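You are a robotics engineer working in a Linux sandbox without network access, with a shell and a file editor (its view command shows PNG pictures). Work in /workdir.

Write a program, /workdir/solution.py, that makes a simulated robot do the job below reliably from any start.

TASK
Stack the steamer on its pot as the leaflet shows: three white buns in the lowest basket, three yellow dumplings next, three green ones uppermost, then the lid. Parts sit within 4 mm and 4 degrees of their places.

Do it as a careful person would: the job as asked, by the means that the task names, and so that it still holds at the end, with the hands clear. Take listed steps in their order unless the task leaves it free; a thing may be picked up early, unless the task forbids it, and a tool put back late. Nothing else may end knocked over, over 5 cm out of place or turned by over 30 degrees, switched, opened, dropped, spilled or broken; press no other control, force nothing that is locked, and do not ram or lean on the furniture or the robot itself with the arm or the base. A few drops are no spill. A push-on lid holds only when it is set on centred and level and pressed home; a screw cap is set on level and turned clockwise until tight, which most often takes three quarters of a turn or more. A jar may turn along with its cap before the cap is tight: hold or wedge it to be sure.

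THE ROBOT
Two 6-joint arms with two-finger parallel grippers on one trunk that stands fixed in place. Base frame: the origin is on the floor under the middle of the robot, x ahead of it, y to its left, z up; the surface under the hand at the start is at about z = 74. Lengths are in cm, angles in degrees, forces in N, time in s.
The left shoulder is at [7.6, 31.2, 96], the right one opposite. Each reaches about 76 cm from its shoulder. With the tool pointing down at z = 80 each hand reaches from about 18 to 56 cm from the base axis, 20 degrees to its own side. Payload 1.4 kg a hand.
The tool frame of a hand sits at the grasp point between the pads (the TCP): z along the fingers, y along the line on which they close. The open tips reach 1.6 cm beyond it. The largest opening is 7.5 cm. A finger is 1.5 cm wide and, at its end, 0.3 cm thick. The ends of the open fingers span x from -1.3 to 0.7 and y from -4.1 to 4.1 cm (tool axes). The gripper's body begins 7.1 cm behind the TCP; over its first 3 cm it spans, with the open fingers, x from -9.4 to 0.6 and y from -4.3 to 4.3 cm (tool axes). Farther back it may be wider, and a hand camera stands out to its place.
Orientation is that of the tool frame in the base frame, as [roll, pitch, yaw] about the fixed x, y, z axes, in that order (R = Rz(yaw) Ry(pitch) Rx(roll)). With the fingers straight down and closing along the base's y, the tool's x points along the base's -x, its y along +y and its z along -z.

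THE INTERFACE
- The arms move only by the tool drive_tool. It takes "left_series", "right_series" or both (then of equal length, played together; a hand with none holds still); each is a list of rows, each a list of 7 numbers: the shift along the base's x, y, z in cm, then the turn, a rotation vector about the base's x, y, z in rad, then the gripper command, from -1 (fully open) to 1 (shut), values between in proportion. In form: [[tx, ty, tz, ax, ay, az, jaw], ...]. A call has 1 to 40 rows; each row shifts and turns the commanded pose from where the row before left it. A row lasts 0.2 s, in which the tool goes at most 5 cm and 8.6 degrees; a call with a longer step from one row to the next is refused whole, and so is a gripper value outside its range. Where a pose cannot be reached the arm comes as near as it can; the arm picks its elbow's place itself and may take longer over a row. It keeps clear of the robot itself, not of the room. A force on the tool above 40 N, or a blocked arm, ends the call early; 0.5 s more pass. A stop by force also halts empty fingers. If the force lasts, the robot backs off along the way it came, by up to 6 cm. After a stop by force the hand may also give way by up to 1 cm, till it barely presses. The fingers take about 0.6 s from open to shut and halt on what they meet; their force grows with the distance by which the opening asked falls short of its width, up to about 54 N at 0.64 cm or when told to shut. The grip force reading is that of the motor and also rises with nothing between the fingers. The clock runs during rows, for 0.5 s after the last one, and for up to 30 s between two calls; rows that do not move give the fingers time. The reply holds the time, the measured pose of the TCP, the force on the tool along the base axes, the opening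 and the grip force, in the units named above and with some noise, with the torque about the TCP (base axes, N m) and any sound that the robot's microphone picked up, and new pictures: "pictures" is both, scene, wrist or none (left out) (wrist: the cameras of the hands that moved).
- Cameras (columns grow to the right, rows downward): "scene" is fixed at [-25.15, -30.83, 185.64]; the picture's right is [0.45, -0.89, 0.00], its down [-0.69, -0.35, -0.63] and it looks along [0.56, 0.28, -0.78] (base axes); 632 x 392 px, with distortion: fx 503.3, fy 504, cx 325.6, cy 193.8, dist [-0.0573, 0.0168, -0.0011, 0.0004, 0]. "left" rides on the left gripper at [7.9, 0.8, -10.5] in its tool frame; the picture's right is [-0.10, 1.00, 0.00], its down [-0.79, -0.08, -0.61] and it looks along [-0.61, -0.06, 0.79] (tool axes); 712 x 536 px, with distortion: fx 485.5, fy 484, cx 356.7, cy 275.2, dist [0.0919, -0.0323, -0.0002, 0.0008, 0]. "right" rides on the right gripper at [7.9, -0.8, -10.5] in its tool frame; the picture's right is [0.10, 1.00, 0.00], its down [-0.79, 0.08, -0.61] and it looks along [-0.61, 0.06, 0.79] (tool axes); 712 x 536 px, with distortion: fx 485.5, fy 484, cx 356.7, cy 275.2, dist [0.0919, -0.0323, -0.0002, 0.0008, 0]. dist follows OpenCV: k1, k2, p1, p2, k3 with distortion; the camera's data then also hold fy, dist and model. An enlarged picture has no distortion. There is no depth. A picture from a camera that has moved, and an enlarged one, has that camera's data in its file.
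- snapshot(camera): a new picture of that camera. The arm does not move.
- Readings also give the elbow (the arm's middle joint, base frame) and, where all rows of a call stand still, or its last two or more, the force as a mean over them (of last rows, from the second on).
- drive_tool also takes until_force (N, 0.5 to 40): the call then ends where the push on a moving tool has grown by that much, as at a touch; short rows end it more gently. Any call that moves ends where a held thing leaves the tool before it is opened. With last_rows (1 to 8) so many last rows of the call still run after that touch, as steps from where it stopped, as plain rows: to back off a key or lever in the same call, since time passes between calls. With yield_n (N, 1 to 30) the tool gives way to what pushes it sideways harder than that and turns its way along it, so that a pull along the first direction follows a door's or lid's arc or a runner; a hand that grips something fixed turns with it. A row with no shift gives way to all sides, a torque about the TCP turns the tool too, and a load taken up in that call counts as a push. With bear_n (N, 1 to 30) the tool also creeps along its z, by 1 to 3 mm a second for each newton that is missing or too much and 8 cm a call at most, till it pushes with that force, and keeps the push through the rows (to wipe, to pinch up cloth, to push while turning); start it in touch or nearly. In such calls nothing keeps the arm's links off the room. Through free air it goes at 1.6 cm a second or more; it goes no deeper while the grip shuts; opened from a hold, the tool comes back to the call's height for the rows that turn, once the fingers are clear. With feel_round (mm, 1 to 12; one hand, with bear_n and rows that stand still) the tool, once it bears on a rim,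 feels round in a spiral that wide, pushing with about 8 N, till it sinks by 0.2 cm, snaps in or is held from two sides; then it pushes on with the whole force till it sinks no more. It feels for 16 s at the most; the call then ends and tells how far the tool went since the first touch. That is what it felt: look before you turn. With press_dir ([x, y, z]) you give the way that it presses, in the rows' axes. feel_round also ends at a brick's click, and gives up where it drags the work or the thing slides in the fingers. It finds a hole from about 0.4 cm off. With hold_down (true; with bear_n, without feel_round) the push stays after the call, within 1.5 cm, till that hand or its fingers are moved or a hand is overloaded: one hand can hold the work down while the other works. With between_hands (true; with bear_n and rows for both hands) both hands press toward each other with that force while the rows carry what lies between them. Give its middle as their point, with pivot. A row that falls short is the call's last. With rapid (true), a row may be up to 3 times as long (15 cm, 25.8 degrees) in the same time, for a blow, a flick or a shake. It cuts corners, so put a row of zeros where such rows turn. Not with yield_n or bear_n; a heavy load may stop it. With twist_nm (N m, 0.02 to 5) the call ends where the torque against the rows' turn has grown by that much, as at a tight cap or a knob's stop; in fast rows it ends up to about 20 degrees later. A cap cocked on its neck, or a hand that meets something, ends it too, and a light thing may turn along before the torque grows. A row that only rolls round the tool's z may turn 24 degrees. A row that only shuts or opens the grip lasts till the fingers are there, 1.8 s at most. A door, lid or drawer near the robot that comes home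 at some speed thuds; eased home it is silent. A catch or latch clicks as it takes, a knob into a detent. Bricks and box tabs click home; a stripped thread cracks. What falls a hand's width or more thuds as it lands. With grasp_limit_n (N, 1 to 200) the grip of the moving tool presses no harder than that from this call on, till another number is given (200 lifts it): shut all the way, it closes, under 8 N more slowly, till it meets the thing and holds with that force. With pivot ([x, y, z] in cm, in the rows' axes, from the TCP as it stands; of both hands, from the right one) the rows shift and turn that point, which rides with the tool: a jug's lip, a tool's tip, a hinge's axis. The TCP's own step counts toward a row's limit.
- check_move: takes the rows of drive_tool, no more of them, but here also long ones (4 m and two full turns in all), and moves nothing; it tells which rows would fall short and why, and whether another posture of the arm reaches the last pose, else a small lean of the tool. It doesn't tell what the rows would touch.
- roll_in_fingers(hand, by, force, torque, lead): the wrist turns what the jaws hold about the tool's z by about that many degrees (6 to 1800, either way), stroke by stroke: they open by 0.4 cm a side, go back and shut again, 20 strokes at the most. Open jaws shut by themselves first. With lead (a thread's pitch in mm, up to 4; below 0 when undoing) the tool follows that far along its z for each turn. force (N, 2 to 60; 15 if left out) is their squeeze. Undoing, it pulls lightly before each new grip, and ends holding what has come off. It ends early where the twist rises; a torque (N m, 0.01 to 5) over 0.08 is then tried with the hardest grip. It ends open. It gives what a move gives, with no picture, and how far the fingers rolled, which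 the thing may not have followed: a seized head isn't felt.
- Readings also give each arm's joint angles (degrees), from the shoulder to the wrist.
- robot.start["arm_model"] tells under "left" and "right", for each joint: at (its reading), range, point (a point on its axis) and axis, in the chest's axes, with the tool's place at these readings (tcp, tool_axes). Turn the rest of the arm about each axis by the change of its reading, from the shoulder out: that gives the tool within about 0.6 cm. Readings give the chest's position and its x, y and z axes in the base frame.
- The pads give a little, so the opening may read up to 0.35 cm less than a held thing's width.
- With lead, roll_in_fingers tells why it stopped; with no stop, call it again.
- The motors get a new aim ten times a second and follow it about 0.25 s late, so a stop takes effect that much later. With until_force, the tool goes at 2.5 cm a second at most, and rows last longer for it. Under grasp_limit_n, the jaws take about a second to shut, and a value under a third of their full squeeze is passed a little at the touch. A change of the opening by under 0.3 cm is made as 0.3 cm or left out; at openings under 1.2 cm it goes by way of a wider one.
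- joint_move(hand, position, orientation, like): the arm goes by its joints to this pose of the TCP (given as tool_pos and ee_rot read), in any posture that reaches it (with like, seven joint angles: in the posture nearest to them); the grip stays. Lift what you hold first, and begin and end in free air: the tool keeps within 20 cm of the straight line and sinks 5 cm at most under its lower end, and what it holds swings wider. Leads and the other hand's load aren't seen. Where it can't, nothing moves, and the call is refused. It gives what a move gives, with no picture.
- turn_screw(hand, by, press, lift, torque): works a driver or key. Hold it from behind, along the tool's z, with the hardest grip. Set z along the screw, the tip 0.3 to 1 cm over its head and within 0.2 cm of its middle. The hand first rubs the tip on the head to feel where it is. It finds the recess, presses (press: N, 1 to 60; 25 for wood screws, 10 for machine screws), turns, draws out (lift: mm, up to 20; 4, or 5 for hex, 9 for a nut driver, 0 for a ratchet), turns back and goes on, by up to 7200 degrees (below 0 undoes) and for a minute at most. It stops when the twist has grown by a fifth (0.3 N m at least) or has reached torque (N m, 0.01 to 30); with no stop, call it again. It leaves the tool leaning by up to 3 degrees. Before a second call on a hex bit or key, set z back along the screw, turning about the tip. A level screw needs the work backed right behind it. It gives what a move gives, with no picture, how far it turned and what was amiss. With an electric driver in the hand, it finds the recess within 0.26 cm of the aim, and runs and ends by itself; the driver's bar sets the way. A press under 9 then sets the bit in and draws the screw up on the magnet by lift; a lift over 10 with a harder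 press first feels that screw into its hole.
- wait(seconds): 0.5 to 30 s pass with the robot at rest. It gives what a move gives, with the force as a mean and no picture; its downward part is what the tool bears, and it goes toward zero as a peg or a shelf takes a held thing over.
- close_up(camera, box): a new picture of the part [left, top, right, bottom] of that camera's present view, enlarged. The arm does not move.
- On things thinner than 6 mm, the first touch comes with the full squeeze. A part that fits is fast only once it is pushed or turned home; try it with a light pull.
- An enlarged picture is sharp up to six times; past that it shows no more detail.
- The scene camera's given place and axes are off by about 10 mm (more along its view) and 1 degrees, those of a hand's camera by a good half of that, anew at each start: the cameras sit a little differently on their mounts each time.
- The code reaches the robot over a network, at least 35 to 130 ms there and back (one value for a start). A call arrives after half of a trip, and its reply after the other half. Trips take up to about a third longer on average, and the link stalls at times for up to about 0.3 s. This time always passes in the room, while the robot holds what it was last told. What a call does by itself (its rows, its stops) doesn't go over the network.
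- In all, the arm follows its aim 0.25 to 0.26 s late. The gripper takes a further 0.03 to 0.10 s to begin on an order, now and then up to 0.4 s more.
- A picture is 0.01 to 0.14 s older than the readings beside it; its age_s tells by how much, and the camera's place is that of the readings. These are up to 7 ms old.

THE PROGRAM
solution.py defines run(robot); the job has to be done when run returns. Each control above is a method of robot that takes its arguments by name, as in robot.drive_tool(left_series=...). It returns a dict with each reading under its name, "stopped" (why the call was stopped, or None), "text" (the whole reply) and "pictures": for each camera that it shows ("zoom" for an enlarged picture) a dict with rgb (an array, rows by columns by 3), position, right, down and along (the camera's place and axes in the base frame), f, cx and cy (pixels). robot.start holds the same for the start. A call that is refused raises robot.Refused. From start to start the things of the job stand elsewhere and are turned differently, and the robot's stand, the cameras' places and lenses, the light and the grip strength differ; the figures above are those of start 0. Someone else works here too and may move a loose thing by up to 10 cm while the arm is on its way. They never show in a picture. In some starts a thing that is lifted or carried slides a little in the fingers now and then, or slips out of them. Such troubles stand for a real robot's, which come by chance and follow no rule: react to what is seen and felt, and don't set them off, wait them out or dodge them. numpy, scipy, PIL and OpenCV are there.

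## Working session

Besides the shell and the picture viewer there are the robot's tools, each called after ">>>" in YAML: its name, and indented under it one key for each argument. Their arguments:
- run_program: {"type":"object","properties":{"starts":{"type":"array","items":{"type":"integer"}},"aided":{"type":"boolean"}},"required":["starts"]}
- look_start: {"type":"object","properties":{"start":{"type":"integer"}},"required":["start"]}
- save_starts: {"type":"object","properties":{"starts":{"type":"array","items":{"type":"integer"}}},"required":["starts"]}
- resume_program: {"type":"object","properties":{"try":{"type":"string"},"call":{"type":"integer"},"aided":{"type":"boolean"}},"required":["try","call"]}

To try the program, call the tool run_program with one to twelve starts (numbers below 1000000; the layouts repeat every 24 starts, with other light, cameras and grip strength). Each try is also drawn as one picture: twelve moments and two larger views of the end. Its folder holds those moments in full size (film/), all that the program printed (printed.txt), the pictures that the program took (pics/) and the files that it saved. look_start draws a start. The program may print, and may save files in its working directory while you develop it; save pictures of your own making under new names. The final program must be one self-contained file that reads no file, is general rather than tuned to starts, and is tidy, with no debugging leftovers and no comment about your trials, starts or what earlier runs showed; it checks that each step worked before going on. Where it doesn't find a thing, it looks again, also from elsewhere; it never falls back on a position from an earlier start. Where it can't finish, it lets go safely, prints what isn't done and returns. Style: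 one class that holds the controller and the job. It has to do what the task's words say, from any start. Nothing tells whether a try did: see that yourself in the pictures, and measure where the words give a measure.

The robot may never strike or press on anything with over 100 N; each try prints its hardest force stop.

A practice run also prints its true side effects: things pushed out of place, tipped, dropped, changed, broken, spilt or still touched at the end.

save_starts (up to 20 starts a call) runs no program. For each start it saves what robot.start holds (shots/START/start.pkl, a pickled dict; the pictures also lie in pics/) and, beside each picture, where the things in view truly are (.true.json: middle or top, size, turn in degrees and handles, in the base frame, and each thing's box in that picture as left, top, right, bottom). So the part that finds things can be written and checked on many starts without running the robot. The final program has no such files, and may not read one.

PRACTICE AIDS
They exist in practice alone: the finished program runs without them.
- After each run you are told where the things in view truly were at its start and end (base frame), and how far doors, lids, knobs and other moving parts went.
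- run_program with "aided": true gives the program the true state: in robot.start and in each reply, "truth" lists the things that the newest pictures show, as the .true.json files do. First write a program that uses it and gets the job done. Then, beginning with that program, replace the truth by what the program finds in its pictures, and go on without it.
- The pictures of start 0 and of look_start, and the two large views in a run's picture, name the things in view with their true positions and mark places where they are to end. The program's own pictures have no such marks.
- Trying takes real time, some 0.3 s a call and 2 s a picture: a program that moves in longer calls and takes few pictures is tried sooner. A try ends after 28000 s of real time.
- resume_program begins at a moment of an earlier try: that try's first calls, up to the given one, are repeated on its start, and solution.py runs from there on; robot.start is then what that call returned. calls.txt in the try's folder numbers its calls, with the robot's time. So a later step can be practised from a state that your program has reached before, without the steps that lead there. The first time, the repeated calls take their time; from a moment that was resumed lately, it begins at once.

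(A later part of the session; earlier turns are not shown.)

```bash
cd /workdir && sed -n 1,240p src/f_job.py
```

```text
    # ------------------------------------------------------------ surveying
    def survey(self):
        """Look over the table from both sides, learn the arms' errors and find all parts."""
        views = []
        for hand in HANDS:
            self.drive(hand, [inverse(hand, tool_pose(*PARKED[hand]))[0]], 4.0)
        for hand in HANDS:
            for pose in SURVEY[hand]:
                self.drive(hand, [inverse(hand, tool_pose(*pose))[0]], 4.0)
                views.append(self.look(hand))
            self.drive(hand, [inverse(hand, tool_pose(*PARKED[hand]))[0]], 4.0)
        self.take_stock(views)
        self.take_pot(views if self.of_kind("pot") else self.seek("pot"))
        self.recover()
        self.find_board()
        self.homes = [self.place(thing) for thing in self.things if thing.kind in ("basket", "lid")]

    def take_stock(self, views):
        """Go through the views three times: roughly, to find the parts, and to fit all of them together."""
        def start_over(doubt):
            self.covariance[:len(doubt), :len(doubt)] += doubt
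            for hand in HANDS:
                self.learn_fingertips([view for view in views if view.hand == hand])
            for view in views:
                self.enter(view)

        now, first_doubt = self.posture, self.covariance.copy()
        start_over(0 * first_doubt)
        self.rough_in(views)
        start_over(2 * self.covariance)
        for kind, count in PARTS.items():
            self.discover(kind, views, count)
        for thing in self.things:
            self.loosen(thing, 0.7 * np.array(STANDING))
        start_over(0.2 * first_doubt)
        for view in views * 2:
            self.study(view)
        self.assume(now)

    def take_pot(self, views):
        """Make the pot that these views show the base of the stack. The leaflet stands behind it."""
        self.base.thing, now = self.of_kind("pot")[0], self.posture
        self.handles = self.read_handles(views, self.base.thing)
        if self.leaflet is None:
            self.leaflet = frame(self.place(self.base.thing), self.handles * UP) @ frame((0, -LEAFLET_BEHIND, 0))
        before = apply(inv(self.leaflet), [self.place(self.base.thing)])[0, 1]
        self.leaflet = self.leaflet @ frame((0, min(before - SHAPES["pot"].radius, 0), 0))
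        self.assume(now)

    def of_kind(self, kind):
        return [thing for thing in self.things if thing.kind == kind]

    def lose(self, thing):
        """Strike off a thing that is not where it was thought to be."""
        self.last_places[thing.kind] = self.place(thing)
        self.things.remove(thing)
        for slot in (self.base, *self.slots):
            if slot.thing is thing:
                slot.thing = None

    def peer(self, target, steepness, views):
        """Add a view of a place to others, from somewhere else than they were taken, if there is such a post."""
        last = views[-1].hand if views else None
        for hand in sorted(HANDS, key=lambda name: norm(target - shoulder(name)) + 15 * (name == last)):
            with suppress(Setback):
                self.watch(hand, self.viewpoint(hand, target, steepness, unlike=[view.pose[:3, 3] for view in views]))
                views.append(self.look(hand))
                return

    def seek(self, kind):
        """Look for a missing part: round the place where it was, then all over the table. Returns its views."""
        targets = [(np.array([x, y, TABLE]), steepness, np.inf) for steepness in (60, 80) for x, y in SEARCH_PLACES]
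        if kind in self.last_places:
            place = self.last_places.pop(kind)
            below = [self.place(t)[2] for t in self.things if norm((self.place(t) - place)[:2]) < WALL]
            targets[:0] = [(np.array([*place[:2], max(below, default=TABLE) + 2]), 65, 20)] * 3
        views, tried = [], np.full((1, 3), np.inf)
        for target, steepness, reach in targets:
            self.peer(target, steepness, views)
            places = self.free_places(kind, target, reach)
            scores = self.search(kind, views[-8:], places) * (cdist(places, tried).min(1) > 2)
            print("seek", kind, target.round(1), scores.max(initial=0).round(2), len(places) and places[scores.argmax()].round(1))  # DEV
            if scores.max(initial=0) > 0.5:
                tried, close = np.vstack([tried, places[scores.argmax()]]), []
                for steepness in (70, 50, 40, 40) if kind in LAYERS else (60, 50):
                    self.peer(tried[-1] + middle(kind), steepness, close)
                now = self.posture
                found = self.discover(kind, close, 1, tried[-1], 3, RESTS.get(kind, ()))
                for view in close if found else ():
                    self.study(view)
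                self.assume(now)
                if found:
                    return close
                views += close
        raise Impasse(f"a {kind} is not to be found")

    # ------------------------------------------------------------ the leaflet
    def lay_out(self):
        """The leaflet's steps, each a list of slots to fill."""
        def slot(kind, below, offset=(0, 0, 0)):
            lift = 5.8 if kind in LAYERS else FOOT + 3.0
            self.slots.append(Record(kind=kind, below=below, offset=offset, lift=lift, thing=None, tries=0))
            return self.slots[-1]

        steps, below = [], self.base
        for kind in LAYERS:
            below = slot("basket", below)
            steps += [[below], [slot(kind, below, RING * level(angle)) for angle in (-90, 30, 150)]]
        return steps + [[slot("lid", below)]]

    def slot_places(self, slot):
        """Where a slot's part belongs, as told by the part below it and as told by the pot."""
        below = slot.below.thing
        seat = self.place(below) + seat_height(slot.kind, below.kind) * UP
        turn = wrap(self.slat_bearing(below) - self.handles, 180) if below.kind == "basket" else 0
        bases = frame([seat, (*self.place(self.base.thing)[:2], seat[2])], np.outer(self.handles + np.r_[turn, 0], UP))
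        return apply(bases, [slot.offset])[:, 0]

    def slot_pose(self, slot):
        """The pose to aim at: between the two places, as far as the play of a seat allows."""
        near, far = self.slot_places(slot)
        play = np.inf if slot.kind in LAYERS else 0.12
        return frame(near + unit(far - near) * min(0.5 * norm(far - near), play), self.handles * UP)

    def misfit(self, slot):
        """How far a slot's part is off: sideways, in height, in tilt and in the turn of its slats."""
        pose = self.pose(slot.thing)
        off = pose[:3, 3] - self.slot_places(slot)
        turn = wrap(self.slat_bearing(slot.thing) - self.handles, 180) if slot.kind == "basket" else 0
        return np.array([norm(off[:, :2], axis=1).max(), abs(off[0, 2]), np.degrees(norm(pose[:2, 2])), abs(turn)])

    def is_right(self, slot):
        """Whether a placed part is to stay. The limits widen with each new try."""
        limits = np.array(SOFT_LIMITS if slot.kind in LAYERS else LIMITS)
        return (self.misfit(slot) < limits * (0.9 + 0.1 * slot.tries)).all()

    def seat(self, slot):
        """Learn from a basket's being seated: it is level, at a known height over the part below."""
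        def seating(state):
            return (inv(self.pose(slot.below.thing, state)) @ self.pose(slot.thing, state))[..., 2, [0, 1, 3]]

        if slot.kind == "basket":
            height = seat_height(slot.kind, slot.below.kind)
            self.correct(seating, np.array([0, 0, height]), np.diag([0.003, 0.003, 0.02]) ** 2)

    # ------------------------------------------------------------ picking and placing
    def lift_for(self, thing):
        """How far above its grip the hand must be to clear a thing, and the basket that it may lie in."""
        within = any(norm((self.place(thing) - self.place(basket))[:2]) < WALL for basket in self.of_kind("basket"))
        return 5.8 if within and thing.kind in LAYERS else LIFT

    def confirm(self, hand, thing):
        """Look whether a thing and its loose neighbours are still where they were."""
        self.look(hand)
        for other in self.things:
            loose = other is thing or not (self.is_placed(other) or self.riders(other))
            if loose and other.misses and norm(self.place(other) - self.place(thing)) < 15:
                self.lose(other)
                raise Setback(f"a {other.kind} is no longer where it was")

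    def inspect(self, thing, hands):
        """Measure how a thing lies in the hand, where it may have slid."""
        self.loosen(thing, CARRIED)
        seen = [thing in self.look(hand).seen for hand in hands]
        if thing.misses and not any(seen):
            raise Setback(f"the {thing.kind} is not seen in the {thing.hand} hand")

    def pick(self, thing, plan):
        hand, lift, hold = plan.hand, self.lift_for(thing), HOLDS[thing.kind]
        grasp = frame(-self.centre(thing)) @ self.pose(thing) @ plan.grip

        def goal(height):
            return self.over(hand, frame(self.centre(thing)) @ grasp, height)

        self.open(hand, plan.opening)
        self.travel(hand, self.reach(hand, goal(lift)))
        thing.misses = 0
        self.confirm(hand, thing)
        self.settle(hand, goal(lift), ROUGH, tries=3)
        self.arms[hand].retreat = lift
        self.slide(hand, goal(0.9))
        self.confirm(hand, thing)
        self.settle(hand, goal(0), GRASPING, hovering=True)
        self.settle(hand, goal(0), GRASPING)
        if norm(step(self.tool(hand), goal(0))[:3]) > 0.6:
            self.failures.append(goal(0))
            self.loosen(thing, NUDGED)
            raise Setback(f"the {hand} hand does not get to the {thing.kind}")
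        width = self.close(hand, thing.kind)
        print("closed", thing.kind, width, step(self.tool(hand), goal(0)).round(2))  # DEV
        if not hold.widths[0] < width < hold.widths[1]:
            self.failures.append(goal(0))
            self.open(hand, plan.opening)
            self.lose(thing)
            raise Setback(f"the fingers missed the {thing.kind}")
        self.take_up(thing, plan)
        if thing.kind in LAYERS:
            self.look(hand)
        held = self.own_pose(thing)
        self.withdraw(hand)
        if self.posture[hand].opening < width - 0.25:
            self.inspect(thing, (hand,))
            if norm(step(held, self.own_pose(thing))[:3]) > 1:
                raise Setback(f"the {thing.kind} hangs too loosely in the {hand} hand")

    def take_up(self, thing, plan):
        """Hand a thing over to the fingers, which have drawn it to their middle."""
        arm = self.arms[plan.hand]
        for slot in self.slots:
            if slot.thing is thing:
                slot.thing = None
        held = inv(self.tool(plan.hand)) @ self.pose(thing) @ plan.tipping
        held[1, 3] -= (held @ inv(plan.tipping) @ plan.grip)[1, 3]
        self.reset(thing, held, SLID if thing.kind == "basket" else (0.08, 0.05, 0.08, 2, 2), plan.hand)
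        thing.slats_doubt += 4 ** 2
        arm.load = thing
        if thing.kind in LAYERS:
            depth = np.r_[0.06 * (inv(held) @ self.mount(plan.hand))[:3, 3], 0, 0, 0]
            self.forget(arm.errors["illusion"], np.diag(ARM_ERRORS["illusion"][1]) ** 2 + np.outer(depth, depth))

    def put(self, thing, slot, post):
        """Carry the held thing to its slot and let go there, while the other hand watches from its post."""
        hand, observer = thing.hand, OTHER[thing.hand]

        def goal(height):
            return self.over(hand, frame(lead) @ self.slot_pose(slot) @ setting @ inv(self.own_pose(thing)), height)

        def settle(height, tolerance, **options):
            return self.settle(hand, goal(height), tolerance, self.own_pose(thing)[:3, 3], **options)

        def sunk():
            return self.sunk(hand, goal(0), self.own_pose(thing)[:3, 3])

        def lower(leeway):
            for _ in range(3):
                if sunk()[1] > self.posture[hand].joints[1] + 0.3:
                    self.drive(hand, [sunk()], 0.3)
                landing = self.tool(hand, joints=sunk()) @ self.own_pose(thing)
                if norm(step(self.slot_pose(slot), landing)[:2]) > leeway:
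                    break
```

```bash
cd /workdir && sed -n 240,460p src/f_job.py
```

```text
                    break

        def inspect(*hands):
            self.inspect(thing, hands)
            if slot.below.thing.misses and not self.riders(slot.below.thing):
                self.look(observer)
            if slot.below.thing.misses > 1:
                raise Setback(f"the {slot.below.kind} is no longer where it was")

        setting, lead = self.plan_setting(thing, slot), np.zeros(3)
        for _ in range(3):
            self.travel(hand, self.reach(hand, goal(slot.lift + 0.5)))
            post = self.stand_by(observer, slot, goal(0), post)
            inspect(hand, observer)
            setting = self.plan_setting(thing, slot)
            if norm(step(self.tool(hand), goal(slot.lift))) < 10:
                break
        settle(slot.lift, ROUGH)
        self.arms[hand].retreat = slot.lift
        if thing.kind in LAYERS:
            self.slide(hand, goal(1.0))
            settle(0, AIMING, hovering=True)
            gap = self.clearance(hand, sunk()[None], HOLDS[thing.kind].loose)[0]
            setting[2, 3] = min(setting[2, 3] + np.clip(RIM_GAP - gap, 0, DROPS[1]), DROPS[-1])
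            print("   gap %.2f drop %.2f" % (gap, setting[2, 3]))  # DEV
            settle(0, AIMING, hovering=True, tries=3)
            lower(np.inf)
            settle(0, SETTING, tries=3)
        else:
            for _ in range(4):
                self.slide(hand, goal(FOOT + 0.8))
                inspect(observer)
                setting = self.plan_setting(thing, slot)
                settle(0, SEATING, hovering=True)
                lower(0.22)
                self.inspect(thing, (observer,))
                error = step(self.slot_pose(slot), self.pose(thing))
                turn = wrap(self.slat_bearing(thing) - self.handles, 180) if thing.kind == "basket" else 0
                print("seated?", error.round(2), round(turn, 1))  # DEV
                if error[2] < 0.45 and norm(error[:2]) < 0.2 and abs(turn) < 1.5:
                    break
                lead[:2] -= 0.4 * np.clip(error[:2], -0.3, 0.3)
        self.release(hand, self.slot_pose(slot)[2, 3], slot)

    def release(self, hand, height, slot=None):
        """Let go of what a hand holds, which then rests at a height, and draw the hand away."""
        thing = self.arms[hand].load
        self.hand_over(thing, height, slot)
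        joints = self.solve(hand, np.array([self.tool(hand), *self.way_out(hand)]))[0]
        openings = HOLDS[thing.kind].loose + np.array([0.8, 0.4, 0])
        gaps = np.array([self.clearance(hand, joints, opening, thing).min() for opening in openings])
        self.open(hand, openings[np.argmax(gaps > min(gaps[-1] - 0.03, 0.45))])
        print("   release", self.robot.n, gaps.round(2), self.posture[hand].opening)  # DEV
        self.withdraw(hand)

    def hand_over(self, thing, height, slot):
        self.leave(thing, height, (0.15, 0.15, 0.03, 0.5, 0.5) if thing.kind in LAYERS else (0.2, 0.2, 0.25, 2, 2))
        thing.slats_doubt += 2 ** 2
        if slot:
            slot.thing = thing
            slot.tries += 1
            self.loosen(slot.below.thing, (0.04, 0.04, 0, 0, 0))

    def way_out(self, hand):
        """Poses by which empty fingers leave a thing: back along their length, then up."""
        back = self.tool(hand) @ frame((0, 0, -1.5))
        return self.over(hand, back, 1.2), self.over(hand, back, self.arms[hand].retreat)

    def withdraw(self, hand):
        """Take the hand up out of what it is in."""
        arm = self.arms[hand]
        if arm.retreat:
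            poses = [self.over(hand, self.tool(hand), arm.retreat)] if arm.load else self.way_out(hand)
            arm.retreat = 0
            self.slide(hand, *poses)

    def watch(self, hand, post):
        """Bring a hand's camera to a post, with the fingers out of its view."""
        if abs(self.posture[hand].joints - post).max() > 5:
            self.travel(hand, post)
        if self.arms[hand].jaw > -1:
            self.open(hand, FULL_OPENING)

    def stand_by(self, observer, slot, end, post=None):
        """Watch a slot from a post that is clear of the other hand, which lets go there in the pose end."""
        hand = OTHER[observer]
        busy = [self.solve(hand, self.over(hand, end, height))[0] for height in (0, slot.lift + 0.5)]
        if post is None or self.clearance(observer, post[None], FULL_OPENING, other=busy)[0] < 1.5:
            target = self.place(slot.below.thing) + 7 * UP
            post = self.viewpoint(observer, target, 22 if slot.kind in LAYERS else 50, busy)
        self.watch(observer, post)
        return post

    def put_aside(self, hand):
        """Set what a hand holds down at a free home. A dumpling may roll there, so it has to be found anew."""
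        thing = self.arms[hand].load
        pose = self.plan_aside(thing)
        self.travel(hand, self.reach(hand, self.over(hand, pose, LIFT)))
        self.arms[hand].retreat = LIFT
        self.slide(hand, self.over(hand, pose, 0.8))
        self.settle(hand, pose, SETTING)
        self.release(hand, BOARD_TOP if thing.kind in LAYERS else TABLE)
        self.loosen(thing, NUDGED)
        if thing.kind in LAYERS:
            self.lose(thing)

    # ------------------------------------------------------------ the job
    def choose(self, slot):
        """The part for a slot, and the plan for it. One that has strayed into the basket comes first."""
        free = [slot.thing] if slot.thing else [t for t in self.of_kind(slot.kind) if not self.is_placed(t)]
        strays = [thing for thing in free if norm((self.place(thing) - self.place(self.base.thing))[:2]) < WALL]
        options = []
        for thing in sorted(strays or free, key=lambda t: -self.place(t)[1]):
            plan = self.plan(thing, slot)
            options.append((plan.merit, thing, plan))
            if plan.end is None: print("plan stray", thing.kind, self.centre(thing).round(1), plan.hand, round(plan.merit, 2), round(plan.opening, 1), plan.note)  # DEV
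            if plan.end is not None: print("plan", thing.kind, self.place(thing).round(1), plan.hand, round(plan.merit, 2), round(plan.opening, 1),  # DEV
                  "tilt", np.degrees(np.arccos(-plan.end[2, 2])).round(), "incline", np.degrees(np.arcsin(plan.end[2, 1])).round(), "lean", norm(step(np.eye(4), plan.tipping)[3:]).round(),  # DEV
                  "heads", bearing((self.pose(thing) @ plan.grip)[:3, 2]).round(), bearing(plan.end[:3, 2]).round())  # DEV
            if plan.merit > 0.8:
                break
        merit, thing, plan = max(options, key=lambda option: option[0])
        if not np.isfinite(merit):
            raise Setback(f"no hold was found for a {slot.kind}")
        return thing, plan

    def fill(self, slot):
        self.recover()
        thing, plan = self.choose(slot)
        if plan.end is None:
            self.pick(thing, plan)
            self.put_aside(plan.hand)
            raise Setback(f"a stray {thing.kind} had to go back to the board first")
        post = self.stand_by(OTHER[plan.hand], slot, plan.end)
        self.pick(thing, plan)
        self.put(thing, slot, post)

    def review(self, slots):
        """Look at the parts of a step with both cameras, until each has been seen twice."""
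        things = [slot.thing for slot in slots]
        target = np.mean([self.place(thing) for thing in things], 0) + 3 * UP
        hands = sorted(HANDS, key=lambda hand: norm(self.tool(hand)[:3, 3] - target))
        views = []
        for hand in hands * 2:
            with suppress(Setback):
                steepness = 70 if slots[0].kind in LAYERS else 55
                self.watch(hand, self.viewpoint(hand, target, steepness, unlike=[view.pose[:3, 3] for view in views]))
                views.append(self.look(hand))
                for thing in things:
                    if thing.misses and not any(thing in view.seen for view in views):
                        self.loosen(thing, SLID)
                        self.study(views[-1])
            sightings = [sum(thing in view.seen for view in views) for thing in things]
            if min(sightings) >= 2:
                break
        for slot in slots: print("reviewed", slot.kind, self.misfit(slot).round(2), sightings)  # DEV
        for thing, count in zip(things, sightings):
            if not count:
                if thing.misses:
                    self.lose(thing)
                raise Setback(f"the {thing.kind} is not seen at its place")

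    def free_hands(self):
        for hand in HANDS:
            self.withdraw(hand)
            if self.arms[hand].load:
                self.put_aside(hand)

    def recover(self):
        """Get ready for a pick: the hands are free, and all parts are known."""
        self.free_hands()
        for thing in list(self.things):
            if thing.misses > 1 and not self.is_placed(thing) and not self.riders(thing):
                self.lose(thing)
        for kind, count in PARTS.items():
            while len(self.of_kind(kind)) < count:
                views = self.seek(kind)
                if kind == "pot":
                    self.take_pot(views)

    def complete(self, slots):
        """Do one step of the leaflet, and mend it until it is right."""
        for _ in range(8 + 2 * len(slots)):
            try:
                for slot in slots:
                    if not slot.thing:
                        self.fill(slot)
                self.free_hands()
                self.review(slots)
                wrong = [slot for slot in slots if not self.is_right(slot)]
                if not wrong:
                    self.seat(slots[0])
                    return
                for slot in wrong:
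                    self.fill(slot)
            except Setback as setback:
                print(setback)
        raise Impasse(f"the step with the {slots[0].kind} did not succeed")

    def run(self):
        steps, done = self.lay_out(), []
        try:
            self.survey()
            for slots in steps:
                self.complete(slots)
                done += [slot for slot in slots if (self.misfit(slot) < TASK_LIMITS).all()]
        except (Setback, Impasse, self.robot.Refused) as trouble:
            print("Stopped:", trouble)
        try:
            self.free_hands()
            for hand in HANDS:
                self.travel(hand, inverse(hand, tool_pose(*PARKED[hand]))[0])
        except (Setback, self.robot.Refused) as trouble:
            print("The hands are not parked:", trouble)
        undone = [slot.kind for slot in self.slots if slot not in done]
        print("Not in place: " + ", ".join(undone) if undone else "The steamer is stacked.")


def run(robot):
    Steamer(robot).run()
```

```bash
cd /workdir && cat src/c_find.py
```

```text
    # ------------------------------------------------------------ finding things
    def find_board(self):
        """The dumplings stand in two rows along the middle of their board."""
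        places = np.array([self.place(thing)[:2] for thing in self.things if thing.kind in LAYERS], np.float32)
        centre, (first, second), angle = cv2.minAreaRect(places)
        self.board = frame((*centre, BOARD_TOP), (angle + 90 * (first < second)) * UP)

    def beyond_board(self, points):
        return (abs(apply(inv(self.board), points)[..., :2]) - BOARD_SIZE / 2).max(-1)

    def free_places(self, kind, centre=None, reach=np.inf):
        """Places where a part could stand: on the table, on the board, in a basket or on top of the stack."""
        x, y = grid(*(np.arange(*span, 0.35) for span in WORK_AREA))
        places = np.c_[x, y, np.full(len(x), TABLE)]
        if centre is not None:
            places = places[norm(places[:, :2] - centre[:2], axis=1) < reach]
        if kind in LAYERS:
            places[:, 2] = BOARD_TOP if self.board is None else np.where(self.beyond_board(places) < 0, BOARD_TOP, TABLE)
        radius = SHAPES[kind].radius
        free = np.ones(len(places), bool)
        for thing in sorted(self.things, key=lambda t: self.place(t)[2]):
            apart = norm(places[:, :2] - self.place(thing)[:2], axis=1)
            free &= apart > 0.85 * (radius + SHAPES[thing.kind].radius)
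            stacked = thing is self.base.thing or self.is_placed(thing)
            if thing.kind in ("pot", "basket") and (stacked or kind in LAYERS):
                within = apart < WALL - 0.85 * radius
                places[within, 2] = self.place(thing)[2] + seat_height(kind, thing.kind)
                free |= within
        return places[free]

    def search(self, kind, views, places):
        """How well a part at each of these places fits the views, by its colour and its outline."""
        shape = SHAPES[kind]
        spots = np.vstack([radius * level(np.arange(0, 360, 60.0)) + height * UP for radius, height in shape.spots])
        tinted, tint_count, edges, edge_count = np.zeros((4, len(places)))
        in_range = []
        for view in views:
            points = apply(inv(view.pose), places[:, None] + spots)
            pixels = project(view, points)
            clear = (lookup(view.clear, pixels) > 0) & (points[..., 2] > 8) & (points[..., 2] < 55)
            tinted += (clear & lookup(view.tints[shape.tint], pixels)).sum(1)
            tint_count += clear.sum(1)
            in_range.append(clear.sum(1) >= 3)
        colour = tinted / np.maximum(tint_count, 6)
        cells = np.round(places / (6, 6, 0.5)) @ (1e6, 1e3, 1)
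        for cell in np.unique(cells[colour > 0.4]):
            members = np.flatnonzero((cells == cell) & (colour > 0.4))
            for view, near in zip(views, in_range):
                some = members[near[members]]
                if len(some):
                    poses = inv(view.pose) @ frame(places[some])
                    points, tangents = self.visible(view, kind, inv(view.pose) @ frame(places[some].mean(0)))
                    every = 1 if kind in LAYERS else 3
                    total, shown = edge_score(view, view.coarse, poses, points[::every], tangents[::every])
                    edges[some] += total
                    edge_count[some] += shown
        return edges / (edge_count + 8) * np.minimum(0.4 + 0.8 * colour, 1)

    def suppose(self, kind, views, pose, spread):
        """Try out a part near a pose: how well the views bear it out, and what the estimate would then be."""
        before = self.state, self.covariance, self.posture
        thing, supports, doubt = self.add(kind, pose, spread), [], 0
        for view in sorted(views, key=lambda view: norm(view.pose[:3, 3] - pose[:3, 3])):
            self.enter(view)
            support = self.match(view, thing)
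            if support is not None:
                supports.append(support)
            if support and kind == "shumai":
                doubt += 0.5 * self.wrong_end(view, thing)
        new = all(norm(self.centre(other) - self.centre(thing)) > 2.5 for other in self.things if other is not thing)
        guess = Record(thing=thing, pose=self.pose(thing), estimate=(self.state, self.covariance, self.posture),
                       likely=new and np.count_nonzero(supports) > len(supports) / 2,
                       merit=new * (sum(supports) - doubt) / (len(supports) + 0.5))
        guess.supports = np.array(supports)  # DEV
        self.things.remove(thing)
        self.state, self.covariance, self.posture = before
        return guess

    def wrong_end(self, view, shumai):
        """How plainly a view shows a shumai's pink top where its bottom should be, or the other way round."""
        pose = inv(self.camera(view.hand)) @ self.pose(shumai)
        facing = -unit(pose[:3, 3]) @ pose[:3, 2]
        end = 0.7 * level(np.arange(0, 360, 45.0)) + (facing > 0) * SHAPES["shumai"].height * UP
        return abs(facing) * np.mean(lookup(view.tints["pink"], project(view, apply(pose, end))) != (facing > 0))

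    def discover(self, kind, views, count, centre=None, reach=np.inf, rests=()):
        """Add up to count parts of a kind that the views show, upright or resting at these tilts, and return them."""
        places = self.free_places(kind, centre, reach)
        scores = self.search(kind, views, places)
        lies = [tilt * level(angle) for tilt in rests for angle in range(0, 360, 40 if tilt % 180 else 360)]
        found = []
        for _ in range(count + 3):
            if len(found) == count or scores.max(initial=0) < 0.45:
                break
            place = places[scores.argmax()]
            guesses = [self.suppose(kind, views, frame(place), STANDING)]
            for lie in lies:
                pose = frame(middle(kind), lie) @ frame(-middle(kind))
                guess = self.suppose(kind, views, frame(place - lowest(kind, pose) * UP) @ pose, TUMBLED)
                guess.gap = (lowest(kind, guess.pose) - places[:, 2])[abs(lowest(kind, guess.pose) - places[:, 2]).argmin()]  # DEV
                guess.merit -= np.interp(abs(lowest(kind, guess.pose) - places[:, 2]).min(), (0.2, 0.6), (0.06, 0.2))
                guesses.append(guess)
            best = max(guesses, key=lambda guess: guess.merit)
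            self.guesses = guesses  # DEV
            print("discover", kind, place, round(scores.max(), 2), *["| %.2f %.0f/%.0f g%.1f" % (g.merit, np.degrees(np.arccos(min(g.pose[2, 2], 1))), bearing(g.pose[:3, 2]), getattr(g, "gap", 0)) for g in guesses[:1] + sorted(guesses[1:], key=lambda g: -g.merit)[:4]], best.supports)  # DEV
            if best.likely:
                self.state, self.covariance, self.posture = best.estimate
                self.things.append(best.thing)
                found.append(best.thing)
            scores[norm(places - place, axis=1) < (1.7 * SHAPES[kind].radius if best.likely else 1.2)] = 0
        return found

    def read_slats(self, view, basket):
        """Learn the way in which a basket's slats run: along it, the shade of its floor changes least."""
        x, y = np.meshgrid(*[np.arange(-6.2, 6.21, 0.1)] * 2)
        pose = inv(self.camera(view.hand)) @ self.pose(basket)
        points = np.c_[x.ravel(), y.ravel(), np.full(x.size, FLOOR)]
        pixels = project(view, apply(pose, points))
        shown = self.unhidden(view, apply(self.pose(basket), points)) & (lookup(view.clear, pixels) > 0)
        shown = cv2.erode((shown.reshape(x.shape) & (np.hypot(x, y) < 6.2)).astype(np.float32), np.ones((7, 7)))
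        if shown.sum() < 1200:
            return
        floor = cv2.remap(view.soft.mean(2), pixels.reshape(*x.shape, 2).astype(np.float32), None, cv2.INTER_LINEAR)
        usual = cv2.GaussianBlur(floor * shown, (0, 0), 5) / (cv2.GaussianBlur(shown, (0, 0), 5) + 1e-6)
        shade, points = (floor - usual)[shown > 0], points[shown.ravel() > 0]

        def explained(angle):
            strips = (points @ level(angle + 90) * 10 + 70).astype(int)
            return (np.bincount(strips, shade) ** 2 / (np.bincount(strips) + 3)).sum() / (shade @ shade + 1e-9)

        angles = max(np.arange(0, 180, 2.0), key=explained) + np.arange(-3, 3.1, 0.5)
        shares = np.array([explained(angle) for angle in angles])
        weights = np.maximum(shares - 0.9 * shares.max(), 0) + 1e-9
        doubt = 0.5 + 1000 / shown.sum()
        view.slats = getattr(view, "slats", []) + [(basket, weights @ angles / weights.sum(), shares.max(), shown.sum())]  # DEV
        if shares.max() > 0.45:
            surprise = wrap(weights @ angles / weights.sum() - basket.slats, 180)
            gain = 1 / (1 + doubt / max(basket.slats_doubt, (surprise / 3) ** 2))
            basket.slats, basket.slats_doubt = basket.slats + gain * surprise, gain * doubt

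    def slat_bearing(self, basket):
        return bearing(self.pose(basket)[:3, :3] @ level(basket.slats))

    def read_handles(self, views, pot):
        """The bearing of the pot's handles, taken so that the pot's back is away from the robot."""
        shares = np.linspace(0.1, 0.9, 4)[:, None, None]
        wire = (HANDLE[:-1] + shares * np.diff(HANDLE, axis=0)).reshape(-1, 2)
        wire = np.c_[np.vstack([wire, -wire]), np.full(2 * len(wire), HANDLE_HEIGHT)]
        tangents = np.tile(unit(np.pad(np.diff(HANDLE, axis=0), ((0, 0), (0, 1)))), (8, 1))
        angles = bearing(self.place(pot)) + np.arange(0, 180, 1.0)
        scores = np.zeros(len(angles))
        for view in views:
            self.enter(view)
            if self.match(view, pot):
                for i, angle in enumerate(angles):
                    pose = inv(self.camera(view.hand)) @ frame(self.place(pot), angle * UP)
                    eye = inv(pose)[:3, 3]
                    keep = ~blocks("pot", wire, eye)
                    for side in (-1, 1):
                        edge = wire + side * HANDLE_WIRE * unit(np.cross(tangents, eye - wire))
                        scores[i] += edge_score(view, view.fine, pose[None], edge[keep], tangents[keep])[0][0]
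        near = (scores.argmax() + np.arange(-3, 4)) % len(angles)
        weights = scores[near] - scores[near].min() + 1e-9
        return angles[scores.argmax()] + weights @ np.arange(-3, 4) / weights.sum()
```

```bash
cd /workdir && cat src/d_plan.py
```

```text
    # ------------------------------------------------------------ planning
    def solve(self, hand, poses):
        """The joint readings at which the tool truly has these poses, and the room to the limits."""
        aim = poses
        for _ in range(4):
            joints, room = inverse(hand, aim)
            aim = poses @ inv(self.tool(hand, joints=joints)) @ forward(hand, joints)
        return joints, room

    def reach(self, hand, pose):
        joints, room = self.solve(hand, pose)
        if room < -0.25:
            raise Setback(f"the {hand} hand does not reach {pose[:3, 3].round(1)}")
        return joints

    def over(self, hand, pose, height):
        """Tool poses a height above others, tipped up as far as the arm's stretch needs."""
        lacking = 0.8 - self.solve(hand, above(hand, pose, height))[1] if height else 0
        return above(hand, pose, height, np.clip(5 * lacking, 0, 3 * height))

    def arm_balls(self, hand, joints):
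        """Balls that cover an arm with its fingers and its load."""
        centres, radii = self.bulk(hand, joints)
        points = [(x, y, z) for x, z in ((0, 0), (-1, -3), (-1, -6), (-4, -5)) for y in (-3, 0, 3)]
        load = self.arms[hand].load
        if load:
            points = np.vstack([points, apply(self.own_pose(load), surface(load.kind)[::2])])
        return np.vstack([centres, apply(self.tool(hand, joints=joints), points)]), np.r_[radii, [1.8] * len(points)]

    def clearance(self, hand, joints, opening, skip=None, load=None, other=()):
        """For each row of joints, the least gap between the arm and the room.

        skip is a thing to leave out, load one that rides in the hand, other rows of the other arm's joints.
        """
        points = np.vstack([finger(side, opening) for side in (-1, 1)])
        if load:
            points = np.vstack([points, apply(self.own_pose(load), surface(load.kind))])
        centres, radii = self.bulk(hand, joints)
        radii = np.r_[np.zeros(len(points)), radii + 0.2]
        points = np.concatenate([apply(self.tool(hand, joints=joints), points), centres], 1)
        height = points[..., 2]
        gaps = np.minimum(height - TABLE, np.maximum(points[..., 0] - TRUNK_FRONT, height - TRUNK_TOP))
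        if self.board is not None:
            gaps = np.minimum(gaps, np.maximum(self.beyond_board(points), height - BOARD_TOP))
        if self.leaflet is not None:
            local = apply(inv(self.leaflet), points)
            before = local[..., 1] + LEAFLET_LEAN * local[..., 2]
            gaps = np.minimum(gaps, np.max([before, height - LEAFLET_TOP, abs(local[..., 0]) - 32], 0))
        for thing in self.things:
            if thing is not skip and not thing.hand:
                near = abs(points - self.place(thing)).max(-1) < SHAPES[thing.kind].radius + 9
                gaps[near] = np.minimum(gaps[near], distance(thing.kind, apply(inv(self.pose(thing)), points[near])))
        balls = [(centres, sizes + ARM_MARGIN) for centres, sizes in (self.arm_balls(OTHER[hand], j) for j in other)]
        if self.base.thing:
            wire = np.c_[np.vstack([HANDLE, -HANDLE]), np.full(2 * len(HANDLE), HANDLE_HEIGHT)]
            balls.append((apply(frame(self.place(self.base.thing), self.handles * UP), wire), np.full(len(wire), 0.8)))
        for centres, sizes in balls:
            near = np.all((points > centres.min(0) - 12) & (points < centres.max(0) + 12), -1)
            gaps[near] = np.minimum(gaps[near], (cdist(points[near], centres) - sizes).min(1))
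        return (gaps - radii).min(1)

    def rate(self, hand, poses, opening, lift, skip=None):
        """How good tool poses are to come down to from lift above: by their gaps and by the arm's room."""
        gap, room = np.full((2, len(poses)), np.inf)
        some = np.flatnonzero(inverse(hand, poses)[1] > -4)
        for share in (0, 0.3, 1):
            for rows in np.array_split(some, len(some) // 400 + 1) if len(some) else ():
                joints, spare = self.solve(hand, self.over(hand, poses[rows], share * lift))
                room[rows] = np.minimum(room[rows], spare)
                if (spare > 0).any():
                    rows, joints = rows[spare > 0], joints[spare > 0]
                    gap[rows] = np.minimum(gap[rows], self.clearance(hand, joints, opening, skip))
            some = some[(room[some] > 0) & (gap[some] > -0.1)]
        merit = np.full(len(poses), -np.inf)
        merit[some] = np.interp(gap[some], (-0.1, 0.5, 2), (-0.6, 0.7, 1.4)) + 0.25 * np.minimum(room[some], 1.2)
        for failure in self.failures:
            merit -= 0.5 * (abs(step(failure, poses)) < (1.5, 1.5, 1.5, 20, 20, 20)).all(1)
        return merit

    def rate_slot(self, hand, slot, poses, skip=None):
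        """Rate tool poses at a slot, each at its best height for letting go: (merits, heights)."""
        drops = np.array(DROPS if slot.kind in LAYERS else [0])
        opening = HOLDS[slot.kind].loose
        merits = np.array([self.rate(hand, frame(drop * UP) @ poses, opening, slot.lift, skip) - 0.9 * drop
                           for drop in drops])
        return merits.max(0), drops[merits.argmax(0)]

    def plan_round(self, hand, thing, slot):
        """The best hold of a dumpling or the lid. It keeps its tilt and roll, but may be turned on the way.

        A roll lifts one finger over the rim of the basket. A shumai's straight sides are taken without it.
        """
        headings, loose = np.arange(0, 360, 6.0), HOLDS[thing.kind].loose
        tilt, roll = grid(np.arange(18, 62, 3.0), np.arange(-24, 25, 8.0) if thing.kind in LAYERS else [0])
        grips = body_grip(thing.kind, headings, tilt[:, None], roll[:, None])
        put = self.rate_slot(hand, slot, (self.slot_pose(slot) @ grips).reshape(-1, 4, 4), thing)[0]
        put = put.reshape(len(tilt), -1) - (0.03 if thing.kind == "shumai" else 0.008) * abs(roll[:, None])
        some = np.argsort(-put.max(1))[:30]
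        ends, put, tilt, roll = self.slot_pose(slot) @ grips[some], put[some], tilt[some], roll[some]
        grips = body_grip(thing.kind, headings, tilt[:, None], roll[:, None] * (thing.kind != "shumai"))
        plans = []
        for opening, bonus in ((loose + 1.8, 0.1), (loose + 0.9, 0), (loose + 0.2, -0.3)):
            pick = self.rate(hand, (self.pose(thing) @ grips).reshape(-1, 4, 4), opening, self.lift_for(thing), thing)
            pick = pick.reshape(put.shape) + bonus
            merit = np.minimum(pick.max(1), put.max(1)) + 0.3 * (pick.max(1) + put.max(1)) - 0.004 * tilt
            i = merit.argmax()
            plans.append(Record(hand=hand, merit=merit[i], opening=opening, grip=grips[i, pick[i].argmax()],
                                tipping=np.eye(4), end=ends[i, put[i].argmax()]))
        return max(plans, key=lambda plan: plan.merit)

    def free_homes(self, thing):
        """Free places for a thing: on the board, or where a basket or the lid has stood."""
        on_board = np.transpose(grid(np.linspace(-0.41, 0.41, 15), (-0.22, 0, 0.22), [0])) * (*BOARD_SIZE, 0)
        homes = apply(self.board, on_board) if thing.kind in LAYERS else np.array(self.homes)
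        for other in self.things:
            if other is not thing:
                apart = norm(homes[:, :2] - self.place(other)[:2], axis=1)
                homes = homes[apart > 0.97 * (SHAPES[other.kind].radius + SHAPES[thing.kind].radius)]
        return homes

    def rate_homes(self, hand, thing, centre):
        """For each tilt, the best tool pose to let go of a dumpling on its board: (poses, merits).

        centre is its middle in the tool's frame. Homes near the arm and far from the board's edge are best.
        """
        homes = self.free_homes(thing) + (SHAPES[thing.kind].radius + 0.3) * UP
        if not len(homes):
            raise Setback(f"there is no place to set the {thing.kind} down")
        costs = 0.03 * norm(homes - shoulder(hand), axis=1) + 0.2 * (self.beyond_board(homes) + BOARD_SIZE[1] / 2)
        index, heading = grid(np.argsort(costs)[:8], np.arange(0, 360, 12.0))
        poses = tool_pose(homes[index], heading, STRAY_TILTS[:, None]) @ frame(np.negative(centre))
        merits = self.rate(hand, poses.reshape(-1, 4, 4), HOLDS[thing.kind].loose + 0.8, LIFT, thing)
        merits = np.minimum(merits.reshape(poses.shape[:2]), 1) - costs[index]
        return poses[np.arange(len(poses)), merits.argmax(1)], merits.max(1)

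    def plan_stray(self, hand, thing):
        """The best hold by which to set a dumpling that is tipped or hemmed in on its board, as upright as can be.

        Where room is short, the fingers open less, and at last take it by their very tips.
        """
        hold = HOLDS[thing.kind]
        heading, tilt, roll = grid(np.arange(0, 360, 7.5), STRAY_TILTS, (-20, -10, 0, 10, 20))
        holds = tool_pose(self.centre(thing), heading, tilt) @ spin(2, roll)
        axes = self.pose(thing)[:3, 2] @ holds[:, :3, :3]
        ends, put = self.rate_homes(hand, thing, hold.pinch)
        put = (put - leaning_cost(axes @ ends[:, 2, :3].T)).max(1) - abs(axes[:, 1]) - 0.005 * abs(roll)
        plans = []
        for room, pinch, cost in ((1.4, hold.pinch, 0), (0.4, hold.pinch, 0.3), (0.4, (0.1, 0, 1.3), 0.8)):
            poses, opening = holds @ frame(np.negative(pinch)), hold.loose + room
            merit = np.minimum(self.rate(hand, poses, opening, self.lift_for(thing), thing), 0.9) + put - cost
            plans.append(Record(hand=hand, merit=merit.max() - 3, opening=opening, tipping=np.eye(4), end=None,
                                grip=inv(self.pose(thing)) @ poses[merit.argmax()]))
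            i = merit.argmax(); plans[-1].note = dict(head=heading[i], tilt=tilt[i], roll=roll[i], askew=np.degrees(np.arcsin(axes[i, 1])).round(), put=put[i].round(2), cost=cost)  # DEV
        return max(plans, key=lambda plan: plan.merit)

    def plan_aside(self, thing):
        """The best tool pose in which to let go of a held thing at a free home."""
        held = self.own_pose(thing)
        if thing.kind in LAYERS:
            poses, merits = self.rate_homes(thing.hand, thing, apply(held, [middle(thing.kind)])[0])
            merits -= leaning_cost((poses @ held)[:, 2, 2])
        else:
            places = frame(self.free_homes(thing)[:, None] + 0.25 * UP, np.outer(np.arange(0, 360, 10), UP))
            poses = places.reshape(-1, 4, 4) @ inv(held)
            merits = self.rate(thing.hand, poses, HOLDS[thing.kind].loose, LIFT)
            merits -= 0.02 * norm(poses[:, :3, 3] - self.place(thing), axis=1)
        if not np.isfinite(merits).any():
            raise Setback(f"there is no place to set the {thing.kind} down")
        print("   aside", merits.max().round(2), step(np.eye(4), poses[merits.argmax()]).round(1), "lean", np.degrees(np.arccos((poses[merits.argmax()] @ held)[2, 2])).round())  # DEV
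        return poses[merits.argmax()]

    def plan_basket(self, hand, thing, slot):
        """The best hold of a basket's wall, from which its slats can be turned along the pot's handles.

        A hand on its own side of the basket leaves the slats in view of the other. A far basket is
        pinched with the hand leaning toward the robot, which tips it up into the hold.
        """
        heading, tilt, side = grid(np.arange(0, 360, 6.0), np.arange(12, 62, 4.0), (-1, 1))
        grips = wall_grip(heading, tilt, side)
        slats = self.handles + wrap(self.slat_bearing(thing) - self.handles, 180) - bearing(self.pose(thing)[:3, 0])
        farther = frame(REACH_MARGIN * unit(self.slot_pose(slot)[:3, 3] - shoulder(hand)))
        ends = farther @ self.slot_pose(slot) @ spin(2, -slats) @ grips
        fits = self.rate_slot(hand, slot, ends, thing)[0].reshape(60, -1)
        rows = np.arange(60)
        choices = np.array([fits[(rows + k) % 60] - 0.1 * abs(wrap(k, 30)) - (k % 30 > 0) - (k > 0) for k in rows])
        put, turns = choices.max(0).ravel(), 6.0 * choices.argmax(0).ravel()
        plans = []
        for lean in (0, 8, 16, 24, 32, 40):
            pivot = frame(grips[:, :3, 3])
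            tipping = pivot @ frame(turn=-lean * side[:, None] * level(heading)) @ inv(pivot)
            pick = np.full(len(put), -np.inf)
            some = np.isfinite(put)
            pick[some] = self.rate(hand, self.pose(thing) @ (tipping @ grips)[some], 4.0, self.lift_for(thing))
            merit = np.minimum(pick, put) + 0.3 * (pick + put) - 0.03 * lean - 0.006 * tilt
            merit -= 0.5 * (side != SIDE[hand])
            i = merit.argmax()
            plans.append(Record(hand=hand, merit=merit[i], opening=4.0, grip=tipping[i] @ grips[i], tipping=tipping[i],
                                end=self.slot_pose(slot) @ spin(2, turns[i] - slats) @ grips[i]))
            if merit[i] > 1.8:
                break
        return max(plans, key=lambda plan: plan.merit)

    def plan(self, thing, slot):
        """The best plan of both hands; the nearer one is preferred. A plan without an end is for a stray."""
        planner = self.plan_basket if thing.kind == "basket" else self.plan_round
        tipped = thing.kind in LAYERS and self.pose(thing)[2, 2] < 0.98
        plans = [planner(hand, thing, slot) for hand in HANDS if not tipped]
        if thing.kind in LAYERS and not any(np.isfinite(plan.merit) for plan in plans):
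            plans += [self.plan_stray(hand, thing) for hand in HANDS]
        return max(plans, key=lambda plan: plan.merit - 0.02 * norm(self.place(thing) - shoulder(plan.hand)))

    def plan_setting(self, thing, slot):
        """The best pose, relative to its slot, in which to let go of a held thing. A dumpling may be tipped."""
        turns = np.arange(0, 360, 3.0)
        cost = 0.002 * abs(wrap(self.handles + turns - bearing(self.pose(thing)[:3, 0])))
        if thing.kind == "basket":
            cost = 0.03 * abs(wrap(turns, 180)) + 2 * (abs(wrap(turns, 180)) > 1)
            turns = turns - thing.slats
        tips = [(tilt, angle) for tilt in (6, 11) for angle in range(0, 360, 60) if thing.kind in LAYERS]
        best = (-np.inf, None)
        for tilt, angle in [(0, 0), *tips]:
            settings = spin(2, turns) @ frame(0.025 * tilt * UP, tilt * level(angle))
            poses = self.slot_pose(slot) @ settings @ inv(self.own_pose(thing))
            merits, drops = self.rate_slot(thing.hand, slot, poses)
            merits -= cost + 0.065 * tilt
            k = merits.argmax()
            best = max(best, (merits[k], frame(drops[k] * UP) @ settings[k]), key=lambda choice: choice[0])
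            if best[0] > 0.6:
                break
        print("   setting merit %.2f" % best[0], best[1] is not None and step(np.eye(4), best[1]).round(2), "held", step(np.eye(4), self.own_pose(thing)).round(2))  # DEV
        if best[1] is None:
            raise Setback(f"the {thing.kind} cannot be set down as it is held")
        return best[1]

    def route(self, hand, goal):
        """Joint waypoints to a goal: straight if that is clear, else over the lowest clear arc."""
        start = self.posture[hand].joints

        def gaps(rows):
            return self.clearance(hand, rows, self.posture[hand].opening, load=self.arms[hand].load,
                                  other=[self.posture[OTHER[hand]].joints])

        def raised(joints, height, back):
            pose = forward(hand, joints)
            place = pose[:3, 3] - back * level(joints[0]) + max(height - pose[2, 3], 0) * UP
            poses = frame(place, -np.outer(np.arange(0, 42, 3), level(joints[0] + 90))) @ frame(-pose[:3, 3]) @ pose
            options, room = inverse(hand, poses)
            return options[np.argmax(room > 0.2)] if (room > 0.2).any() else joints

        ends, at_ends = forward(hand, np.array([start, goal]))[:, :3, 3], gaps(np.array([start, goal]))
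        if at_ends[1] < 0:
            raise Setback(f"no room for the {hand} hand at {ends[1].round(1)}")
        arcs = sorted(((rise, *backs) for rise in (-9, 0, 2, 4, 7, 11, 16, 22) for backs in
                       ((0, 0), (0, 7), (7, 0), (7, 7), (14, 14))), key=lambda arc: arc[0] + 0.4 * sum(arc[1:]))
        fair, lead_in = [], LEAD_IN if start[0] > goal[0] else -LEAD_IN
        for rise, first, last in arcs:
            height = ends[:, 2].max() + rise if rise >= 0 else 0
            path = np.array([start, raised(start, height, first), raised(goal, height, last) + lead_in, goal])
            rows = np.vstack([np.linspace(a, b, int(abs(b - a).max() / 1.2) + 2) for a, b in zip(path, path[1:])])
            away = norm(forward(hand, rows)[:, None, :3, 3] - ends, axis=2)
            wanted, found = np.minimum((at_ends - 0.25 + 0.2 * away).min(1), 2.2), gaps(rows)
            spare = (found - wanted).min()
            if spare >= 0 and self.is_allowed(hand, rows):
                print("   route", hand[0], rise, first, last, "ends", at_ends.round(1), "least %.1f" % found.min())  # DEV
                return path[1:]
            if spare < 0 and (found > np.minimum(wanted, 1.2) - 0.2).all():
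                fair.append((spare, path, rows))
        for _, path, rows in sorted(fair, key=lambda choice: -choice[0])[:3]:
            if self.is_allowed(hand, rows):
                print("   route fair", hand[0], round(_, 2), "ends", at_ends.round(1), "least %.1f" % gaps(rows).min())  # DEV
                return path[1:]
        raise Setback(f"no clear way for the {hand} hand")

    def is_allowed(self, hand, joints):
        """Whether the robot itself would let the tool follow these rows of joints."""
        joints = joints[np.linspace(0, len(joints) - 1, 30).astype(int)]
        poses = forward(hand, np.vstack([self.arms[hand].aim, joints[1:]]))
        text = self.robot.check_move(**self.series(hand, step(poses[:-1], poses[1:])))["text"]
        if "short by" in text: print("CHECK", text[:300])  # DEV
        return "short by" not in text

    def viewpoint(self, hand, target, steepness, busy=(), unlike=()):
        """Joints from which a hand's camera has a good view of a place, clear of the other arm's poses."""
        heading, slant, span, roll = grid(bearing(target - shoulder(hand)) + np.arange(-72, 73, 12.0),
                                          steepness + np.arange(-35, 15, 7.0), (25, 29, 33, 38, 44),
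                                          np.arange(-120, 121, 30.0))
        sights = tool_pose(target, heading, 90 - slant) @ frame(-np.outer(span, UP), np.outer(roll, UP))
        lens, poses = sights[:, :3, 3], sights @ spin(1, VIEW_LEAD) @ frame(-self.mount(hand)[:3, 3])
        joints, room = self.solve(hand, poses)
        merit = (-abs(slant - steepness) / 8 - abs(span - 28) / 8 - abs(joints[:, 4:]).sum(1) / 200
                 - abs(joints - self.posture[hand].joints).max(1) / 200)
        for used in unlike:
            merit -= 3 * (norm(lens - used, axis=1) < 12)
        some = np.flatnonzero((room > 0.8) & (poses[:, 2, 3] > TABLE + 12) & (slant > 10))
        some = some[np.argsort(-merit[some])[:600]]
        if len(some):
            other = [self.posture[OTHER[hand]].joints, *busy]
            gaps = self.clearance(hand, joints[some], FULL_OPENING, other=other)
            merit = np.where(gaps > 1, merit[some] + 3 * np.minimum(gaps - 3, 0), -np.inf)
            for row in busy or other:
                centres, radii = self.arm_balls(OTHER[hand], row)
                for spot in target + 6 * level(np.arange(0, 360, 45.0)):
                    along = np.maximum(unit(lens[some] - spot) @ (centres - spot).T, 0)
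                    hit = (norm(centres - spot, axis=1) ** 2 - along ** 2 < radii ** 2).any(1)
                    merit -= 0.4 * hit / max(len(busy), 1)
            k = some[merit.argmax()]; print("   viewpoint", hand[0], "merit %.1f" % merit.max(), "heading %.0f" % heading[k], "slant", slant[k], "span", span[k], "roll", roll[k])  # DEV
            if np.isfinite(merit.max()):
                return joints[some[merit.argmax()]]
        raise Setback(f"the {hand} camera has no view of {target.round(1)}")
```

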